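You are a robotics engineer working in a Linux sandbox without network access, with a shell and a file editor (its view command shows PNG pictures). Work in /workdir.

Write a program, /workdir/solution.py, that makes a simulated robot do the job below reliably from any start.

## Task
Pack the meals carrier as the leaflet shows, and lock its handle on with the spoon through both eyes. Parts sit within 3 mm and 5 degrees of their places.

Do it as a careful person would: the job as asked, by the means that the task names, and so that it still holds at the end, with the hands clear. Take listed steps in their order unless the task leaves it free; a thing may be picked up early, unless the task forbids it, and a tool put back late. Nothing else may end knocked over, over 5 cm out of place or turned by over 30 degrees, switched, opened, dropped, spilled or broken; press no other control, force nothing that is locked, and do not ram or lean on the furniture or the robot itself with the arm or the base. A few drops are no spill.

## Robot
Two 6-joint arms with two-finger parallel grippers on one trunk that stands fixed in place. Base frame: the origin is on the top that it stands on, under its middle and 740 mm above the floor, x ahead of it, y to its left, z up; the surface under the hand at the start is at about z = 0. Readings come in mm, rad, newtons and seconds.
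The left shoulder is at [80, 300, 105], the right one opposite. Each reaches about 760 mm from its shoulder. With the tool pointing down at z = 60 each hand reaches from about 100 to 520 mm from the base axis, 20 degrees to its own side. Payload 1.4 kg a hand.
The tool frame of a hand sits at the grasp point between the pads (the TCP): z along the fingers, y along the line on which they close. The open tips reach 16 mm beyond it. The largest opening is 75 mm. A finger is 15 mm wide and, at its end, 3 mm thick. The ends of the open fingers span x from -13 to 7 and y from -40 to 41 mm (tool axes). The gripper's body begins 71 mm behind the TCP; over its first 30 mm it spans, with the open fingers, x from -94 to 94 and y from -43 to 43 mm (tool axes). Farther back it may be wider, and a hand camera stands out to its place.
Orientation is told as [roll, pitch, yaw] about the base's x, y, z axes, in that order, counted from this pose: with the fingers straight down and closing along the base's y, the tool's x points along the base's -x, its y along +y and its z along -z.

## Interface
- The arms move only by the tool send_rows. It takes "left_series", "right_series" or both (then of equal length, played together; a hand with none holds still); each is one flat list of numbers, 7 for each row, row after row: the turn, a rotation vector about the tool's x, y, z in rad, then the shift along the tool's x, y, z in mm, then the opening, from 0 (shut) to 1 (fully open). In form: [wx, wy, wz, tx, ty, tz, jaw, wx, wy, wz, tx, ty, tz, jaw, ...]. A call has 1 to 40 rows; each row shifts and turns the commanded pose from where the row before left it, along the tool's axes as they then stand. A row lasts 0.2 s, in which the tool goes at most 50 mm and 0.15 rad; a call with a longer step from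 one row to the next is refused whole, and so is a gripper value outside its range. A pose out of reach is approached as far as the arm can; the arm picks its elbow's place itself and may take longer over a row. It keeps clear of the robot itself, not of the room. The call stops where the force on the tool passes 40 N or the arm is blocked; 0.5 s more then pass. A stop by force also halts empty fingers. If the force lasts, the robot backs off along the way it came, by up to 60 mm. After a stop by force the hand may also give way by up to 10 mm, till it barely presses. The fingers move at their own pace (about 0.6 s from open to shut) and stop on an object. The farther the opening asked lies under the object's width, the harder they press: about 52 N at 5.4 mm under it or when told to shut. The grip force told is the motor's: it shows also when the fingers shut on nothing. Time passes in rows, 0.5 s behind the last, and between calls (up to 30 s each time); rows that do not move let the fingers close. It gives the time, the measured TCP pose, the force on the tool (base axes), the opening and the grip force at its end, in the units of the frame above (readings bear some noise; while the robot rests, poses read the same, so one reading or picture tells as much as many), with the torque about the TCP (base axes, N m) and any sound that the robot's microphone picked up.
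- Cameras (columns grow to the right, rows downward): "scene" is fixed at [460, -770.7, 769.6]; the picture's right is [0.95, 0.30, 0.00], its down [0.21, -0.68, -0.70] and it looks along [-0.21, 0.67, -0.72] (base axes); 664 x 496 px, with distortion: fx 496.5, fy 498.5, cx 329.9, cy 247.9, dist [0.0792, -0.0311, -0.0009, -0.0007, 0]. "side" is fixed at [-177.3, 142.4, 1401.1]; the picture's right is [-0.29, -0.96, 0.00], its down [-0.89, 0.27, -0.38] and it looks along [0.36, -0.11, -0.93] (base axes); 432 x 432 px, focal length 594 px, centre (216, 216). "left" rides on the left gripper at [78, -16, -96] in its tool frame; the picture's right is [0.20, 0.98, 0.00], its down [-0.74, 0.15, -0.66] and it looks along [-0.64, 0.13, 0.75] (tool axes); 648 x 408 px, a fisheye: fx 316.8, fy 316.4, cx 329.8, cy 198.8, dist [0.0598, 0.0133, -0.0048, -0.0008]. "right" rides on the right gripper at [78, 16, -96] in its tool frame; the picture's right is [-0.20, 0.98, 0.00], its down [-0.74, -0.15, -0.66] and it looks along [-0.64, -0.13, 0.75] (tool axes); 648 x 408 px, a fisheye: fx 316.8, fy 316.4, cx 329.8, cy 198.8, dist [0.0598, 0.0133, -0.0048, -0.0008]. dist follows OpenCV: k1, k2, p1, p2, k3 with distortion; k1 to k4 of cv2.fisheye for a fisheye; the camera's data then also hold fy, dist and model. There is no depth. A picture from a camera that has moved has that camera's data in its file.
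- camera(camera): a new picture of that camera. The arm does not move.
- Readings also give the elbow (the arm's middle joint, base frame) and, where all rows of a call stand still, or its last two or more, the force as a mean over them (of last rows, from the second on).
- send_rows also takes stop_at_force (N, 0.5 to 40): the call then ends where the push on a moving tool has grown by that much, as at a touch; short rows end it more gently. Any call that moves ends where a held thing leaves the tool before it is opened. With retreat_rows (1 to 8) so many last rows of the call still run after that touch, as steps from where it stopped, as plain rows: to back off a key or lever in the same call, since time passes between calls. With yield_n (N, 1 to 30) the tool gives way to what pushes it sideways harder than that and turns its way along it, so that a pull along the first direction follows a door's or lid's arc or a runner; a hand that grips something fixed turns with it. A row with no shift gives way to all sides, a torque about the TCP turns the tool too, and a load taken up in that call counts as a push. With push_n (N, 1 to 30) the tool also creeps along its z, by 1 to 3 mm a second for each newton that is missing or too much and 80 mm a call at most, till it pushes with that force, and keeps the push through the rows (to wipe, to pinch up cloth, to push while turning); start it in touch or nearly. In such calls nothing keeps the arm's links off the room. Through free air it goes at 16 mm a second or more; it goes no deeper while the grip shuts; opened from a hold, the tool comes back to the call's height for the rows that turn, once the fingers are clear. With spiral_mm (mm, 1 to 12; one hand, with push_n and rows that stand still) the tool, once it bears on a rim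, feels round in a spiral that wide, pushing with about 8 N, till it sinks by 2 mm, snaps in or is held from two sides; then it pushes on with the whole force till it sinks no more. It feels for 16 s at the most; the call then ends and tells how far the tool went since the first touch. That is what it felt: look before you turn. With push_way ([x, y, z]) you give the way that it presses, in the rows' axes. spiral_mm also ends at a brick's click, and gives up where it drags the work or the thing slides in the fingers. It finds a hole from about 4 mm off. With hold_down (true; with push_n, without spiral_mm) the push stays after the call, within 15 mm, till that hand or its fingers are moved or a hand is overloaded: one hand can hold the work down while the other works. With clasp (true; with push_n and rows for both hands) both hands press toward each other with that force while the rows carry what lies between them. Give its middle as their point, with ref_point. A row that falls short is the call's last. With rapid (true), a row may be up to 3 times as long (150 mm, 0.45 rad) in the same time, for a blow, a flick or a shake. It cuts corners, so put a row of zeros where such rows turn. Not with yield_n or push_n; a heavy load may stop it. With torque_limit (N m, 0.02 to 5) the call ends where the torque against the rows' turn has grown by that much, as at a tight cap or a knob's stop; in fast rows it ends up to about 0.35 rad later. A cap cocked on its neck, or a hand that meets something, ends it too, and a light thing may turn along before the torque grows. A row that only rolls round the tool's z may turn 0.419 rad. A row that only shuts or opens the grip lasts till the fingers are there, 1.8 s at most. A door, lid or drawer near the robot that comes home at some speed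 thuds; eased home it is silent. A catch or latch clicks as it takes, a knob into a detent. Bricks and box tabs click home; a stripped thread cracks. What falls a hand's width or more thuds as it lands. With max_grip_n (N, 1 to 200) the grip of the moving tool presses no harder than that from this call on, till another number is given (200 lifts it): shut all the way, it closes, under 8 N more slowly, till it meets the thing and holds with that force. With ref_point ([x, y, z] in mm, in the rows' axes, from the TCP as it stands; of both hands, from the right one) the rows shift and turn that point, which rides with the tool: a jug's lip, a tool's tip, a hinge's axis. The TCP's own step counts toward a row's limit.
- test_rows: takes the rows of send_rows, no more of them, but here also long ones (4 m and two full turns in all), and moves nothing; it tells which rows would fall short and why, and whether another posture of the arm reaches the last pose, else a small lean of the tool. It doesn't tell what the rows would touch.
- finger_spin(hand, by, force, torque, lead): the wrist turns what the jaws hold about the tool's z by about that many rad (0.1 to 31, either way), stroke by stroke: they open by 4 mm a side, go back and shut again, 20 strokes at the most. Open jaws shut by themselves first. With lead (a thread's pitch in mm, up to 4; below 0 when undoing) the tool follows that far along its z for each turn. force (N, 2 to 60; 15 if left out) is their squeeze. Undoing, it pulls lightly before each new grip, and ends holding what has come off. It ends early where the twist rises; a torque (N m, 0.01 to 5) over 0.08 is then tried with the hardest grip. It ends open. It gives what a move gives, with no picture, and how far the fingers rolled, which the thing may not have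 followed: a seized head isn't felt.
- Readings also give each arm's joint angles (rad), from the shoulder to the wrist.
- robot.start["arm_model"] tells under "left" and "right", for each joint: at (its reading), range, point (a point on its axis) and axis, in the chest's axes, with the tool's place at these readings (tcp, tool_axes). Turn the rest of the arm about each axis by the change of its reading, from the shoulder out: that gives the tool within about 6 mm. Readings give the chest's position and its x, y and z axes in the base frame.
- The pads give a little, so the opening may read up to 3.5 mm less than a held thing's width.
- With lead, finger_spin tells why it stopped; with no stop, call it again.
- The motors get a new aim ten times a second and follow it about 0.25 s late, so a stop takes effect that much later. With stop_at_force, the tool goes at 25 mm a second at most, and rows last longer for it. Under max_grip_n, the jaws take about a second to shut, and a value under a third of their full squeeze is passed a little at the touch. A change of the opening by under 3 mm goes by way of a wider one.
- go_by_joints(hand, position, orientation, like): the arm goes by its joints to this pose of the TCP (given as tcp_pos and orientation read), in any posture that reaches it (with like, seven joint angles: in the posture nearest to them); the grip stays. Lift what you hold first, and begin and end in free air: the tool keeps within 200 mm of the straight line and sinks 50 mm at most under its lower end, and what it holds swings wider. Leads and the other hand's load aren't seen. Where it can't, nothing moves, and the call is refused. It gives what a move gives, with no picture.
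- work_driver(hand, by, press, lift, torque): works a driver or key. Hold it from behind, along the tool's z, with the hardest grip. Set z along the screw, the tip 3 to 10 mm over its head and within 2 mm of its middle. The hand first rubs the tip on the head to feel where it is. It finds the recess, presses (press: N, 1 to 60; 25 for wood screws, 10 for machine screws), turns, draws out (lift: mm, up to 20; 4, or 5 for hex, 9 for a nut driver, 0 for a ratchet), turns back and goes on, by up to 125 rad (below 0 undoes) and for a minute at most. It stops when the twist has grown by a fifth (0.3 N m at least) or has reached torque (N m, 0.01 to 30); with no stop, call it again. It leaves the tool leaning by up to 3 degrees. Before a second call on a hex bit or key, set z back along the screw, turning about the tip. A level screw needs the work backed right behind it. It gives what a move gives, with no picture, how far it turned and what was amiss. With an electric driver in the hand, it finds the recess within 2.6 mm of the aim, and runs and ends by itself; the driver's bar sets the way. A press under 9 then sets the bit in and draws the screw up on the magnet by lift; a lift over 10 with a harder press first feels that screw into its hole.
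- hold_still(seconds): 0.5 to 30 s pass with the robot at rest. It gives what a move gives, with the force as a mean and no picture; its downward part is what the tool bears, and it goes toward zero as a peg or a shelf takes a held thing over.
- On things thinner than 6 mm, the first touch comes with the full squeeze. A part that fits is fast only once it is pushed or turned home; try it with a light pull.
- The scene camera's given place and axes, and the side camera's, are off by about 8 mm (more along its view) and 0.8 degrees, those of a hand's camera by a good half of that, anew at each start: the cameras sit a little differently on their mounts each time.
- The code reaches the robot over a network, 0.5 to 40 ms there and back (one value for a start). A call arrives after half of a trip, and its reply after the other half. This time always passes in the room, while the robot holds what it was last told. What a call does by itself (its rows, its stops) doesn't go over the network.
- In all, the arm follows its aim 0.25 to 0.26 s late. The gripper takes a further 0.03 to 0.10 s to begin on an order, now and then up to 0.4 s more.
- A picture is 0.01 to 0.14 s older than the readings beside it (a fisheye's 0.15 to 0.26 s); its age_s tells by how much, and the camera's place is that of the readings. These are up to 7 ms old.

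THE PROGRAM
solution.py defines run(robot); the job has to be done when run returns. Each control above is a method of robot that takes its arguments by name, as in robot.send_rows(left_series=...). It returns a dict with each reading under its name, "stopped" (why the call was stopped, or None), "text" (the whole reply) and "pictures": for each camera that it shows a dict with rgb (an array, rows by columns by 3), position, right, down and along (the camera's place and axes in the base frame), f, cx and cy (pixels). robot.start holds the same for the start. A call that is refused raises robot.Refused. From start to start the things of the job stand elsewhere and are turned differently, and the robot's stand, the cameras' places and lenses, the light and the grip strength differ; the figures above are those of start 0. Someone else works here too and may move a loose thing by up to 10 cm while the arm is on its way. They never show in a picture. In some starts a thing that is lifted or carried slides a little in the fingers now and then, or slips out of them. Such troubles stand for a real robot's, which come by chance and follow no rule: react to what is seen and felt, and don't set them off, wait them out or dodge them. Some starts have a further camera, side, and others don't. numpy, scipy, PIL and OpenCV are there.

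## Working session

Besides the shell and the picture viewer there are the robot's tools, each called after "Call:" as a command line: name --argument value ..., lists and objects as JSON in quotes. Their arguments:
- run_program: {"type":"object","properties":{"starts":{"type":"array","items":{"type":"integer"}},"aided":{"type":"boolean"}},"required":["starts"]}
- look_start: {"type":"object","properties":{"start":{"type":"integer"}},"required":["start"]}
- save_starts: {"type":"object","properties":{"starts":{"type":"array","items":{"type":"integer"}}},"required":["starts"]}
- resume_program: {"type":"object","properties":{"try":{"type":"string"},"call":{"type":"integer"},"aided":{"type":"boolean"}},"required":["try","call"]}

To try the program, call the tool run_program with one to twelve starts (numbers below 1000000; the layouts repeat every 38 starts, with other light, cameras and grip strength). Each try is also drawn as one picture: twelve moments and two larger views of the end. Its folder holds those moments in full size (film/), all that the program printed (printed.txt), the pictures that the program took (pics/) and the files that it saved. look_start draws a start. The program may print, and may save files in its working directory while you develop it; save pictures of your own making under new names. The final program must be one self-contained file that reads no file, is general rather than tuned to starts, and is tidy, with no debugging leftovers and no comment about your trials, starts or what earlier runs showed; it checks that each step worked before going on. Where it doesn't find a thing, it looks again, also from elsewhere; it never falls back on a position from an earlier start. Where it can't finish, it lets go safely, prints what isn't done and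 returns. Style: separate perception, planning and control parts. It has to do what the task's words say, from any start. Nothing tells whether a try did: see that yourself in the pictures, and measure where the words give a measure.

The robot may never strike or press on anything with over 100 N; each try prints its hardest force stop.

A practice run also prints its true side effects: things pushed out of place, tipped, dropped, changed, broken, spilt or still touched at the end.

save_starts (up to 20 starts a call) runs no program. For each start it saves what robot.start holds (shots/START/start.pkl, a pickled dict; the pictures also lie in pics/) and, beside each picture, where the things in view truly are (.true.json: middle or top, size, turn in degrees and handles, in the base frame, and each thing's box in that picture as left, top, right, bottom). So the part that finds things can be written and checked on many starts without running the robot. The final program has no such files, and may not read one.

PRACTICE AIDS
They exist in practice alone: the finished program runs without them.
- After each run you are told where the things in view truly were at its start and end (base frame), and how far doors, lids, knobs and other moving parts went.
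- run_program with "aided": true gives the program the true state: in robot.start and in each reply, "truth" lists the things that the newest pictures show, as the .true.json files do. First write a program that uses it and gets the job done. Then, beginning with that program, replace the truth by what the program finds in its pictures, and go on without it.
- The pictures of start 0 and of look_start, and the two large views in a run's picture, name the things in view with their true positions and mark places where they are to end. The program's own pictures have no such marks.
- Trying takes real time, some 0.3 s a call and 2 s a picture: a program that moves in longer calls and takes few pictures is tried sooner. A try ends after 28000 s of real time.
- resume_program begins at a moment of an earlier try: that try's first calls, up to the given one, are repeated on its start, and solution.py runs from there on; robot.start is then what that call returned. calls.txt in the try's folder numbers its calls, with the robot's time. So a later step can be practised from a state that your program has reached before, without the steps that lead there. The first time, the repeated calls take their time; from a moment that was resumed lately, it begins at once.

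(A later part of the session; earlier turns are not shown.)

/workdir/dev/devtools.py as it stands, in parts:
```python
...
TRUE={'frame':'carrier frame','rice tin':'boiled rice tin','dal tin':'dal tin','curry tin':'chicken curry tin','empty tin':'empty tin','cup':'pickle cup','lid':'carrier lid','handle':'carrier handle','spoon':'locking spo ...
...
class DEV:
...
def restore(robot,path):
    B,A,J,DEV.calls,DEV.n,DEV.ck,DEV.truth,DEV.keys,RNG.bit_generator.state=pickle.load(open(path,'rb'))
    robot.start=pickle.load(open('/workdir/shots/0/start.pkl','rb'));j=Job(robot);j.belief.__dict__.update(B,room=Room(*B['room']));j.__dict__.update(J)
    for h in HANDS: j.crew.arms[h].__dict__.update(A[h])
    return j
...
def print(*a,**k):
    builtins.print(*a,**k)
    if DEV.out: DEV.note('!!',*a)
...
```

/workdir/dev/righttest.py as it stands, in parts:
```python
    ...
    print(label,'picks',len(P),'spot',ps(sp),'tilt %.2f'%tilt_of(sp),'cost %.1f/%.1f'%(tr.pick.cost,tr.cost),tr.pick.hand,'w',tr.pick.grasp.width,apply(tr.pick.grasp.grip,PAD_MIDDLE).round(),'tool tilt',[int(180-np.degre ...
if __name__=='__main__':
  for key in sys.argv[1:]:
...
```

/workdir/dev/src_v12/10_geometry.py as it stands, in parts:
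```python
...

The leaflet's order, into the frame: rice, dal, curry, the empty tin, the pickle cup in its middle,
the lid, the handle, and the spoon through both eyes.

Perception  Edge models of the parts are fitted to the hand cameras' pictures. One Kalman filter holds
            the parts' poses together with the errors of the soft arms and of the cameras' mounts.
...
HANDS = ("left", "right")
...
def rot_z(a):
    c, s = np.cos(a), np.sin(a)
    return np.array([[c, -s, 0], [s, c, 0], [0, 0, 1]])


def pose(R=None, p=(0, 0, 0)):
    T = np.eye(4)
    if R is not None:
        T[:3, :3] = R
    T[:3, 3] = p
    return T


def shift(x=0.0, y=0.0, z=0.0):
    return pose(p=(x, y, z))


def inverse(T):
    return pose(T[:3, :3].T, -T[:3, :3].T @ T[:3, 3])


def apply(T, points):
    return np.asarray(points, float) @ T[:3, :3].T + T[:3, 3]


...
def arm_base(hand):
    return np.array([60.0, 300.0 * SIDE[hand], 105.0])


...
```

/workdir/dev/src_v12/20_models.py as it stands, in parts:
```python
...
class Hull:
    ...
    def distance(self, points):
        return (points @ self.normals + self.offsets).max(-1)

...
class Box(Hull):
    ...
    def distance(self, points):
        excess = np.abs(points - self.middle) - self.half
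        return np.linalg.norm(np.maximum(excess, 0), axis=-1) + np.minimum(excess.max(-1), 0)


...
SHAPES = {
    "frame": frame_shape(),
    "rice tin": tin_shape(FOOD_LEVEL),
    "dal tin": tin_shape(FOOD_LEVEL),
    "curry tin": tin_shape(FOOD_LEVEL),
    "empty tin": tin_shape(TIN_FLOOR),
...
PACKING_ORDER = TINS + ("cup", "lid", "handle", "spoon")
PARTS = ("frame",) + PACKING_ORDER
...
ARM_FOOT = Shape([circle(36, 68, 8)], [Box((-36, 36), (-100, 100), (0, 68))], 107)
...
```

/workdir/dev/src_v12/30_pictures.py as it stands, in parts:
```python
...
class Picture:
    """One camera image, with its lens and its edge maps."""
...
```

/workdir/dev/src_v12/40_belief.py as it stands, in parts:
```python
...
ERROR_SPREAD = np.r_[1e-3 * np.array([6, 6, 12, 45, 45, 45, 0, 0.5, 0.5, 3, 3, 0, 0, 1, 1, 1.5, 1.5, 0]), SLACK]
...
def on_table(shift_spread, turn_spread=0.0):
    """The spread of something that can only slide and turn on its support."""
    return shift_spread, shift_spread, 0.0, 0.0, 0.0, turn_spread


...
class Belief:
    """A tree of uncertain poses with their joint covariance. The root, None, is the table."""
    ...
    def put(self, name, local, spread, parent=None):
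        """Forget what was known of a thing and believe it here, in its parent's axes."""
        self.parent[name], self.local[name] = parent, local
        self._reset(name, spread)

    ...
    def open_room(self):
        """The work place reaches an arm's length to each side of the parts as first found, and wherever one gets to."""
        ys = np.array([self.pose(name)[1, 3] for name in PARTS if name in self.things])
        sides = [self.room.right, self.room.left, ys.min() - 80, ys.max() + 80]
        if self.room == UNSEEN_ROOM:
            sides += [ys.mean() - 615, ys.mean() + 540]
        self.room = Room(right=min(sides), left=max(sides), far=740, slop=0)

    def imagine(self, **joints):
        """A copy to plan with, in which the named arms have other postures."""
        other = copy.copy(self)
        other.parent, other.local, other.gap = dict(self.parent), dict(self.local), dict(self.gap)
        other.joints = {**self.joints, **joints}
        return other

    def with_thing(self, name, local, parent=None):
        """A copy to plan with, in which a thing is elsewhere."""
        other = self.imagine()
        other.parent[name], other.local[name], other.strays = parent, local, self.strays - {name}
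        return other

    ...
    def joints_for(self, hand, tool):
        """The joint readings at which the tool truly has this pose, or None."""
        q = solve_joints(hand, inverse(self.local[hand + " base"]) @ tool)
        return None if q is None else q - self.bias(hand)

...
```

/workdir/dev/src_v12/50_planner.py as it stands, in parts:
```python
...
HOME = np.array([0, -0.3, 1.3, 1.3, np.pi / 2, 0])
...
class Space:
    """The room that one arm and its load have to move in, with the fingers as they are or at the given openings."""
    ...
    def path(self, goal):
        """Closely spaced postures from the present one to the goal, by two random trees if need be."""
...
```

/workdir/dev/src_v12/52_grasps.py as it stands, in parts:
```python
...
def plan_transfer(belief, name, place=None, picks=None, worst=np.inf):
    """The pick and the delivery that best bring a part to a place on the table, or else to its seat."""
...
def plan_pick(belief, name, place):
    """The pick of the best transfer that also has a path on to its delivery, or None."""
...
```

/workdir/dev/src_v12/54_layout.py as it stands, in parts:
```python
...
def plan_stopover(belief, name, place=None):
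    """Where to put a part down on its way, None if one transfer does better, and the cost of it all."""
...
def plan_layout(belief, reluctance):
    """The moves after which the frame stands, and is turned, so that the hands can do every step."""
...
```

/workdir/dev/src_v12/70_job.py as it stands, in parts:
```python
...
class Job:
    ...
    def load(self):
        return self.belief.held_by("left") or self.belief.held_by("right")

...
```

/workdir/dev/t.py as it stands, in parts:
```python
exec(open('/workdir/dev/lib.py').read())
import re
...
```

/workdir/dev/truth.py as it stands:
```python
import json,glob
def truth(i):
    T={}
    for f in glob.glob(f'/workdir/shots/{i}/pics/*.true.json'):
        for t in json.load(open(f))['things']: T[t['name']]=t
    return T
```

```bash
cd /workdir && export OMP_NUM_THREADS=1 OPENBLAS_NUM_THREADS=1 && cat > dev/synth.py <<'E'
exec(open('/workdir/dev/lib.py').read())
DEV.quiet=True
Ls=[truth(s) for s in range(38)];Ls=[T for T in Ls if 'leaflet' in T]
mid=lambda T:np.mean([T[TRUE[m]]['centre'][1] for m in PARTS])
LENS=Picture(pickle.load(open('/workdir/shots/0/start.pkl','rb'))['pictures']['left'])
def gap(n,A,m,B):
    P=apply(A,SHAPES[n].points)[:,:2];Q=apply(B,SHAPES[m].points)[:,:2]
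    if np.linalg.norm((A-B)[:2,3])<60: return -1
    if 'leaflet' in (n,m):
        L,X=(A,Q) if n=='leaflet' else (B,P)
        return SHAPES['leaflet'].distance(apply(inverse(L),np.c_[X,np.full(len(X),3.)])).min()
    return cdist(P,Q).min()
def layout(seed):
    g=np.random.default_rng(seed);off=mid(Ls[g.integers(len(Ls))])+g.normal()*15;P={}
    for n in ('leaflet','spoon','handle','frame','rice tin','dal tin','curry tin','empty tin','lid','cup'):
        for _ in range(2000):
            T=Ls[g.integers(len(Ls))];t=T[TRUE[n]];sd=4 if n=='leaflet' else 15
            yaw=g.uniform(0,360) if n=='frame' else t['yaw']+g.normal()*sd/2
            A=pose(rot_z(np.radians(yaw)),(t['centre'][0]+g.normal()*sd,t['centre'][1]-mid(T)+off+g.normal()*sd,0))
            r=SHAPES[n].radius if n!='leaflet' else 0
            if min(ARM_FOOT.distance(A[:3,3]-arm_base(h)*(1,1,0)+(0,0,5)) for h in HANDS)<r+5 or np.hypot(*A[:2,3])<r+60: continue
            if all(gap(n,A,m,B)>18 for m,B in P.items()): break
        P[n]=A
    P['rest']=P['spoon']@shift(-2)
    b=Belief({h:(HOME,75.) for h in HANDS})
    for h in HANDS: b.errors[h][:6]=g.normal(size=6)*ERROR_SPREAD[:6]
    for n,A in P.items(): b.put(n,A,on_table(1))
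    b.open_room();return b
def dry(b,out):
    moves=plan_layout(b,1);out.append('moves '+','.join(n[:4] for n,_ in moves));todo=list(PACKING_ORDER);k=0
    while todo:
        k+=1
        if k>20: return 'LOOP'
        n,place=moves.pop(0) if moves else (todo[0],plan_stopover(b,todo[0])[0])
        p=plan_pick(b,n,place)
        if p is None:
            if n in b.strays: return 'NOPICK '+n
            b.strays={n};out.append('stray');continue
        tr=plan_transfer(b,n,place,[p]);out.append('%s%s%.1f'%(n[:2],'' if place is None else '>',tr.cost))
        q=b.joints_for(p.hand,p.way[0]@p.grasp.grip)
        try: Space(b,p.hand).path(q)
        except NoPath: return 'NOPATH to '+n
        if place is None: b=b.with_thing(n,inverse(b.pose('frame'))@tr.delivery[-1],'frame');todo.pop(0)
        else: b=b.with_thing(n,tr.delivery[-1])
        try: Space(b.imagine(**{p.hand:b.joints_for(p.hand,tr.delivery[0]@p.grasp.grip)}),p.hand).path(HOME)
        except NoPath: return 'NOPATH home '+n
    return 'ok'
if __name__=='__main__':
  for s in eval(sys.argv[1]):
    t=time.time();out=[];r=dry(layout(s),out);print(s,r,*out,'%.0fs'%(time.time()-t),flush=True)
E
(python dev/synth.py 'range(0,200,2)' > dev/o1 2>&1 &) ; (python dev/synth.py 'range(1,200,2)' > dev/o2 2>&1 &); sleep 560; cat dev/o1 dev/o2
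```

```text
0 ok moves fram fr>0.7 ri1.6 da0.9 cu0.7 em0.4 cu3.0 li0.9 ha0.5 sp3.2 44s
2 ok moves hand,fram,fram ha>0.2 fr>1.3 fr>0.2 ri1.1 da0.9 cu1.1 em0.5 cu>0.0 cu3.0 li1.0 ha0.8 sp1.7 58s
4 ok moves fram fr>1.3 ri1.1 da0.8 cu1.1 em0.3 cu3.2 li0.5 ha0.8 sp2.2 26s
6 ok moves fram,fram fr>1.3 fr>0.5 ri2.2 da1.0 cu1.1 em0.2 cu3.9 li0.6 ha0.9 sp1.2 39s
8 ok moves fram fr>0.4 ri1.1 da0.6 cu>1.5 cu1.2 em0.1 cu3.0 li0.7 ha0.7 sp3.7 34s
10 ok moves hand,fram ha>0.0 fr>0.5 ri1.6 da1.6 cu1.4 em1.7 cu3.0 li0.6 ha0.3 sp1.0 40s
12 ok moves fram fr>0.3 ri1.4 da1.2 cu1.1 em0.9 cu3.1 li0.5 ha0.4 sp0.8 26s
14 ok moves fram fr>1.2 ri1.1 da0.9 cu1.0 em0.4 cu4.4 li0.5 ha0.6 sp2.7 32s
16 ok moves fram,fram fr>0.5 fr>0.3 ri1.1 da1.1 cu1.9 em0.9 cu3.1 li0.9 ha0.5 sp0.7 20s
18 ok moves fram fr>0.1 ri1.5 da0.8 cu1.0 em0.3 cu3.9 li0.6 ha0.7 sp0.9 21s
20 ok moves fram fr>0.2 ri2.1 da0.9 cu1.2 em0.8 cu3.0 li0.6 ha0.6 sp0.8 23s
22 ok moves fram,fram fr>0.1 fr>0.8 ri1.0 da0.6 cu1.1 em0.3 cu3.1 li0.5 ha0.4 sp1.0 27s
24 ok moves fram,fram fr>0.2 fr>0.6 ri1.4 da2.2 cu3.6 em3.3 cu4.2 li1.0 ha1.4 sp1.1 75s
26 ok moves fram fr>0.1 ri1.2 da2.4 cu1.4 em3.0 cu3.3 li0.7 ha0.7 sp1.6 33s
28 ok moves fram fr>0.1 ri1.2 da0.9 cu1.9 em0.4 cu>2.9 cu3.0 li0.6 ha0.5 sp1.6 53s
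1 ok moves fram fr>1.2 ri2.4 da1.7 cu1.2 em0.5 cu3.1 li0.5 ha0.4 sp0.6 30s
3 ok moves fram fr>0.9 ri1.2 da1.0 cu2.2 em0.4 cu>0.1 cu3.2 li0.6 ha0.9 sp3.9 75s
5 ok moves fram fr>0.1 ri0.8 da2.0 cu2.1 em1.7 cu3.0 li0.5 ha0.6 sp1.7 27s
7 ok moves fram fr>0.3 ri1.1 da1.0 cu1.3 em0.6 cu3.8 li0.5 ha0.7 sp1.8 30s
9 ok moves fram fr>2.1 ri1.9 da0.9 cu1.0 em0.8 cu3.0 li0.9 ha0.4 sp2.2 39s
11 ok moves fram fr>1.1 ri2.9 da0.9 cu1.0 em1.0 cu3.2 li2.0 ha0.7 sp1.7 33s
13 ok moves fram fr>0.3 ri1.2 da0.6 cu1.0 em0.1 cu3.2 li0.6 ha0.8 sp1.8 30s
15 ok moves fram fr>0.5 ri1.1 da0.5 cu1.1 em0.1 cu3.2 li0.5 ha0.6 sp3.1 31s
17 ok moves fram fr>0.2 ri2.3 da0.9 cu1.2 em0.5 cu3.0 li0.8 ha0.5 sp2.4 33s
19 ok moves fram fr>0.0 ri2.2 da0.9 cu1.4 em0.4 cu3.0 li0.3 ha0.8 sp1.2 27s
21 ok moves  ri2.1 da1.0 cu0.8 em0.9 cu3.0 li0.6 ha0.4 sp3.5 28s
23 ok moves fram fr>0.5 ri1.5 da0.9 cu1.2 em0.9 cu3.2 li1.0 ha1.5 sp1.9 29s
25 ok moves hand,fram ha>0.4 fr>0.5 ri1.2 da0.9 cu1.4 em0.9 cu>0.1 cu3.0 li0.5 ha0.4 sp8.1 61s
27 ok moves fram fr>0.5 ri1.8 da1.1 cu1.0 em>0.2 em2.5 cu3.5 li0.6 ha0.5 sp2.3 42s
29 ok moves fram,fram fr>0.1 fr>0.3 ri1.1 da0.6 cu1.1 em0.1 cu3.0 li0.6 ha0.4 sp2.1 32s
```

```bash
cd /workdir && cat src/30_pictures.py; sleep 540
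```

```text
# =============================================================================
# Perception: pictures and the fit of a shape to their edges
# =============================================================================

EDGE_BINS = 12
GLOW = 0.7  # pixels by which a bright face overlaps a black one


class Picture:
    """One camera image, with its lens and its edge maps."""

    def __init__(self, data):
        self.rgb = np.ascontiguousarray(data["rgb"])
        self.height, self.width = self.rgb.shape[:2]
        self.focal = np.array([data["f"], data.get("fy", data["f"])])
        self.centre = np.array([data["cx"], data["cy"]]) - 0.5
        self.dist = data.get("dist")
        self.fisheye = data.get("model") == "fisheye"
        mix = np.array([[0.33, 0.34, 0.33], [-1.0, 1.3, -0.3], [0.4, 0.3, -0.7]], np.float32)
        self.tones = cv2.transform(self.rgb.astype(np.float32), mix)

    def project(self, points):
        """Pixels of points given in the camera's axes."""
        xy, z = points[..., :2], points[..., 2:]
        if self.fisheye:
            r = np.maximum(np.linalg.norm(xy, axis=-1, keepdims=True), 1e-9)
            angle = np.minimum(np.arctan2(r, z), 1.7)
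            a, (k1, k2, k3, k4) = angle**2, self.dist[:4]
            xy = xy / r * angle * (1 + a * (k1 + a * (k2 + a * (k3 + a * k4))))
        else:
            xy = np.clip(xy / np.maximum(z, 1.0), -1.2, 1.2)
            if self.dist is not None:
                k1, k2, p1, p2, k3 = self.dist
                x, y = xy[..., 0], xy[..., 1]
                a = x * x + y * y
                k = 1 + a * (k1 + a * (k2 + a * k3))
                xy = np.stack([x * k + 2 * p1 * x * y + p2 * (a + 2 * x * x),
                               y * k + 2 * p2 * x * y + p1 * (a + 2 * y * y)], -1)
        return xy * self.focal + self.centre

    def contains(self, pixels, border=4):
        u, v = pixels[..., 0], pixels[..., 1]
        return (u > border) & (u < self.width - 1 - border) & (v > border) & (v < self.height - 1 - border)

    def sample(self, image, pixels):
        return cv2.remap(image, pixels.astype(np.float32), None, cv2.INTER_LINEAR,
                         borderMode=cv2.BORDER_REPLICATE)

    def colours(self, points):
        return self.sample(self.rgb, self.project(points)[None])[0].astype(float)

    def distances(self):
        """For each edge direction, the distance of every pixel to the nearest such edge, in tenths of a pixel."""
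        smooth = cv2.GaussianBlur(self.tones, (0, 0), 1.0)
        gain = 100 / (cv2.GaussianBlur(self.tones[..., 0], (0, 0), 3) + 25)
        gx, gy = cv2.Sobel(smooth, -1, 1, 0), cv2.Sobel(smooth, -1, 0, 1)
        xx, yy, xy = (gx * gx).sum(2), (gy * gy).sum(2), (gx * gy).sum(2)
        angle, size = 0.5 * np.arctan2(2 * xy, xx - yy), np.sqrt(xx + yy) * gain
        edges = cv2.Canny((size * np.cos(angle)).astype(np.int16), (size * np.sin(angle)).astype(np.int16),
                          18, 34, L2gradient=True) > 0
        distances = np.full((EDGE_BINS, self.height, self.width), 255, np.uint8)
        for k in range(EDGE_BINS):
            blank = ~edges | (np.abs(wrap(angle - k * np.pi / EDGE_BINS, np.pi)) > 0.33)
            distance = cv2.distanceTransform(blank.astype(np.uint8), cv2.DIST_L2, 3)
            distances[k, 1:-1, 1:-1] = np.minimum(10 * distance[1:-1, 1:-1] + 0.5, 255)
        return distances

    def index_of(self, pixels):
        """Places in a flat edge map; what lies outside the picture gets its blank border."""
        u = np.clip(pixels[..., 0] + 0.5, 0, self.width - 1).astype(int)
        return u + self.width * np.clip(pixels[..., 1] + 0.5, 0, self.height - 1).astype(int)

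    def edge_nearness(self, index, normals, reach):
        """1 on an edge with such a normal, falling to 0 at so many pixels from it."""
        bins = np.rint(np.arctan2(normals[..., 1], normals[..., 0]) * (EDGE_BINS / np.pi)).astype(int)
        distance = self.distances.take(index + bins * self.height * self.width, mode="wrap")
        return np.maximum(0, 1 - distance * np.float32(0.1 / reach))

    def edges_across(self, pixels, normals, spread):
        """Offset along each normal of the most likely edge, its strength and its signed contrast."""
        offsets = np.arange(-7, 7.01, 0.5)
        along = normals[:, ::-1] * (1, -1)
        grid = pixels[:, None] + offsets[:, None] * normals[:, None]
        profile = sum(self.sample(self.tones, grid + k * along[:, None]) for k in (-2, -1, 0, 1, 2)) / 5
        level = profile[..., 0]
        slope = np.linalg.norm(profile[:, 2:] - profile[:, :-2], axis=2)
        slope = (slope[:, :-2] + 2 * slope[:, 1:-1] + slope[:, 2:]) / 4
        before, here, after = slope[:, :-2], slope[:, 1:-1], slope[:, 2:]
        peak = (here > before) & (here >= after)
        place = offsets[3:-3] + 0.25 * (after - before) / np.maximum(2 * here - before - after, 1e-6) * peak
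        strength = here * 100 / (level.mean(1, keepdims=True) + 25)
        merit = np.where(peak, np.log(np.clip(strength - 2.0, 1e-3, 25)) - 0.5 * (place / spread) ** 2, -1e9)
        rows, best = np.arange(len(pixels)), merit.argmax(1)
        low, high = level[rows, best + 1], level[rows, best + 5]
        return place[rows, best], strength[rows, best] * peak[rows, best], (high - low) / (high + low + 10)


class Outline:
    """A shape's edge points as one picture shows them, with their change under a twist of the shape."""

    def __init__(self, picture, seen_pose, points, tangents):
        R, inside = seen_pose[:3, :3], apply(seen_pose, points)
        self.pixels = picture.project(inside)
        by_shift = np.stack([picture.project(inside + 0.01 * R[:, k]) - self.pixels for k in range(3)], -1) * 100
        self.flow = np.concatenate([by_shift, np.cross(points[:, None], by_shift)], -1)
        self.normals = unit(np.einsum("nij,nj->ni", by_shift, tangents))[:, ::-1] * (1, -1)
        self.across = np.einsum("ni,nij->nj", self.normals, self.flow)


class Fit:
    """A shape matched to a picture's edges, starting from a Gaussian belief about its pose."""

    def __init__(self, picture, expected, covariance, visible_edges, rng):
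        self.picture, self.expected, self.visible_edges = picture, expected, visible_edges
        values, vectors = np.linalg.eigh(covariance)
        self.root = vectors * np.sqrt(np.maximum(values, 1e-14))
        self.support, self.merit = 0.0, -np.inf  # the share of edge points that are met, and that less the surprise
        self.count = 0  # DEV
        self.points, self.tangents = visible_edges(expected)
        if len(self.points) >= 16:
            for start in self._coarse_starts(rng):
                self._refine(start)

    def _pose_at(self, z):
        return self.expected @ exp_twist(self.root @ z)

    def _coarse_starts(self, rng):
        """Promising poses, in units of the belief's spread, by an annealed random search."""
        stride = max(1, len(self.points) // 90)
        points, tangents = self.points[::stride], self.tangents[::stride]

        def search(mean, root, count):
            outline = Outline(self.picture, self._pose_at(mean), points, tangents)
            flow = outline.flow @ self.root
            reach = np.sqrt(np.mean(np.sum((flow @ root) ** 2, axis=(1, 2))))
            steps = rng.standard_normal((count, 6)) @ root.T
            pixels = outline.pixels + (steps @ flow.reshape(-1, 6).T).reshape(count, -1, 2)
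            index = self.picture.index_of(pixels)
            score = self.picture.edge_nearness(index, outline.normals, np.clip(0.4 * reach, 2.5, 9)).mean(1)
            return mean + steps[np.argsort(0.004 * np.sum((mean + steps) ** 2, 1) - score)], flow, reach

        starts = [np.zeros(6)]
        if search(starts[0], np.eye(6), 1)[2] < 1.2:
            return starts
        ranked, flow, reach = search(starts[0], 1.3 * np.eye(6), 3000)
        for _ in range(3):
            mean, root = ranked[0], 0.45 * np.eye(6)
            apart = np.linalg.norm((ranked - mean) @ flow.reshape(-1, 6).T, axis=1) / np.sqrt(len(flow))
            ranked = ranked[apart > 0.4 * reach]
            for _ in range(5):
                elite, _, left = search(mean, root, 300)
                mean = elite[:12].mean(0)
                root = np.linalg.cholesky(np.cov(elite[:24].T) + 0.12 * root @ root.T)
                if left < 2.0:
                    break
            starts.append(mean)
        return starts

    def _refine(self, z):
        """Robust Gauss-Newton steps; the result is kept if it is the best so far."""
        points, tangents = self.visible_edges(self._pose_at(z)) if z.any() else (self.points, self.tangents)
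        if len(points) < 16:
            return
        glow = GLOW
        share = min(1.0, 30 / len(points)) / 0.35**2
        for spread in (2.0, 1.5, 1.1, 0.9, 0.8, 0.7):
            outline = Outline(self.picture, self._pose_at(z), points, tangents)
            offset, strength, contrast = self.picture.edges_across(outline.pixels, outline.normals, spread)
            trust = np.clip((strength - 2.0) / 5.0, 0, 1)
            weight = share * trust * np.maximum(0, 1 - ((offset + glow * contrast) / (2 * spread)) ** 2) ** 2
            # Bright faces look a little larger than they are: that glow is a seventh unknown.
            J = np.c_[outline.across @ self.root, -contrast]
            target = offset + J[:, :6] @ z
            prior = np.diag([1, 1, 1, 1, 1, 1, 6.0])
            solution = np.linalg.solve(J.T * weight @ J + prior, J.T * weight @ target + prior[6] * GLOW)
            z, glow = solution[:6], solution[6]
        residual = target - J @ solution
        hits = np.clip(strength - 2.0, 0, 1.5) / 1.5 * np.exp(-0.5 * (residual / 0.7) ** 2)
        support = hits.sum() / max(len(points), 0.8 * len(self.points))
        merit = support - 0.004 * z @ z
        if merit > self.merit:
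            J = np.c_[outline.across, -contrast]
            A, b = J.T * weight @ J, J.T * weight @ target
            A[6, 6] += prior[6, 6]
            b[6] += prior[6, 6] * GLOW
            self.information = A[:6, :6] - np.outer(A[:6, 6], A[6, :6]) / A[6, 6]
            self.pull = b[:6] - A[:6, 6] * b[6] / A[6, 6]
            self.support, self.merit = support, merit
            self.surprise, self.pose, self.count = np.linalg.norm(z), self._pose_at(z), len(points)  # DEV
            self.dbg = (points, outline, offset, residual, weight / share, contrast, glow, hits)  # DEV
```

```bash
sleep 570
```

```text
(no output)
```

```bash
cd /workdir; sleep 560; cat > dev/synthsum.py <<'E'
import re
L=open('/workdir/dev/o1').read().splitlines()+open('/workdir/dev/o2').read().splitlines();print(len(L))
for l in L:
    c=[float(x) for x in re.findall(r'[a-z>](\d+\.\d)',l)]
    if ' ok ' not in l or 'stray' in l or max(c)>5.5: print(l)
E
python dev/synthsum.py
```

```text
117
32 ok moves hand,fram ha>0.2 fr>0.5 ri1.1 da0.9 cu1.1 em0.4 cu3.2 li0.6 ha0.7 sp8.1 78s
56 NOPICK spoon moves  ri1.4 da1.2 cu1.5 em0.1 cu3.3 li0.3 ha0.4 stray 12s
62 ok moves fram,fram fr>7.8 fr>0.3 ri1.9 da1.2 cu1.0 em0.4 cu3.8 li0.5 ha0.4 sp0.9 62s
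66 ok moves  ri1.5 da1.0 cu0.6 em0.1 cu3.8 li0.6 ha0.5 stray sp>9.1 sp11.8 14s
98 NOPICK spoon moves  ri1.1 da1.4 cu0.9 em0.1 cu3.1 li>0.1 li2.2 ha0.9 stray 14s
104 ok moves rice,fram,fram ri>0.0 fr>0.3 fr>2.2 ri1.4 da1.3 cu1.8 em1.5 cu4.4 li1.1 ha1.0 sp6.2 56s
25 ok moves hand,fram ha>0.4 fr>0.5 ri1.2 da0.9 cu1.4 em0.9 cu>0.1 cu3.0 li0.5 ha0.4 sp8.1 61s
73 ok moves fram fr>1.2 ri1.3 da0.8 cu2.9 em0.9 cu3.0 li0.6 ha0.6 sp9.0 79s
113 ok moves rice,fram ri>0.0 fr>1.2 ri1.7 da2.5 cu0.6 em2.5 cu3.3 li0.8 ha0.7 sp9.3 61s
```

```bash
cd /workdir && pgrep -fa synth.py; python dev/synthsum.py | tail -30; wc -l src/*.py; ls dev
```

```text
117
32 ok moves hand,fram ha>0.2 fr>0.5 ri1.1 da0.9 cu1.1 em0.4 cu3.2 li0.6 ha0.7 sp8.1 78s
56 NOPICK spoon moves  ri1.4 da1.2 cu1.5 em0.1 cu3.3 li0.3 ha0.4 stray 12s
62 ok moves fram,fram fr>7.8 fr>0.3 ri1.9 da1.2 cu1.0 em0.4 cu3.8 li0.5 ha0.4 sp0.9 62s
66 ok moves  ri1.5 da1.0 cu0.6 em0.1 cu3.8 li0.6 ha0.5 stray sp>9.1 sp11.8 14s
98 NOPICK spoon moves  ri1.1 da1.4 cu0.9 em0.1 cu3.1 li>0.1 li2.2 ha0.9 stray 14s
104 ok moves rice,fram,fram ri>0.0 fr>0.3 fr>2.2 ri1.4 da1.3 cu1.8 em1.5 cu4.4 li1.1 ha1.0 sp6.2 56s
25 ok moves hand,fram ha>0.4 fr>0.5 ri1.2 da0.9 cu1.4 em0.9 cu>0.1 cu3.0 li0.5 ha0.4 sp8.1 61s
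73 ok moves fram fr>1.2 ri1.3 da0.8 cu2.9 em0.9 cu3.0 li0.6 ha0.6 sp9.0 79s
113 ok moves rice,fram ri>0.0 fr>1.2 ri1.7 da2.5 cu0.6 em2.5 cu3.3 li0.8 ha0.7 sp9.3 61s
   209 src/10_geometry.py
   282 src/20_models.py
   193 src/30_pictures.py
   211 src/40_belief.py
   119 src/42_sight.py
   318 src/44_finder.py
   280 src/50_planner.py
   255 src/52_grasps.py
   177 src/54_layout.py
   153 src/60_control.py
   418 src/70_job.py
  2615 total
a.png
aided.py
aided_maps.pkl
all.txt
askew107.pkl
askew132.pkl
askewtest.py
b.png
c.png
cam0.py
cams20.pkl
cams5.pkl
cuptest.py
d.png
devtools.py
dims.pkl
dims5.pkl
droop.py
drop.py
ed.py
exp.py
expl.py
fall_c1.pkl
fall_c2.pkl
fall_f2.pkl
fall_h1.pkl
falltest.py
finalstat.py
findtest.py
kin.py
leaf.png
leafims.pkl
lib.py
lib0.py
mont.py
o1
o2
off1.py
off2.py
off2b.py
off3.py
off4.py
off_004_start5.pkl
off_006_start20.pkl
release.py
replay.py
righttest.py
scenes0.png
scenes12.png
scenes24.png
scenes36.png
seatstat.py
shapes0.py
sites.py
slips.py
spoonstat.py
src_v1
src_v10
src_v11
src_v12
src_v2
src_v3
src_v4
src_v5
src_v6
src_v7
src_v8
src_v9
stuck.py
survey_opt.py
synth.py
synthsum.py
t.py
t2.py
tr
truth.py
unused.py
```

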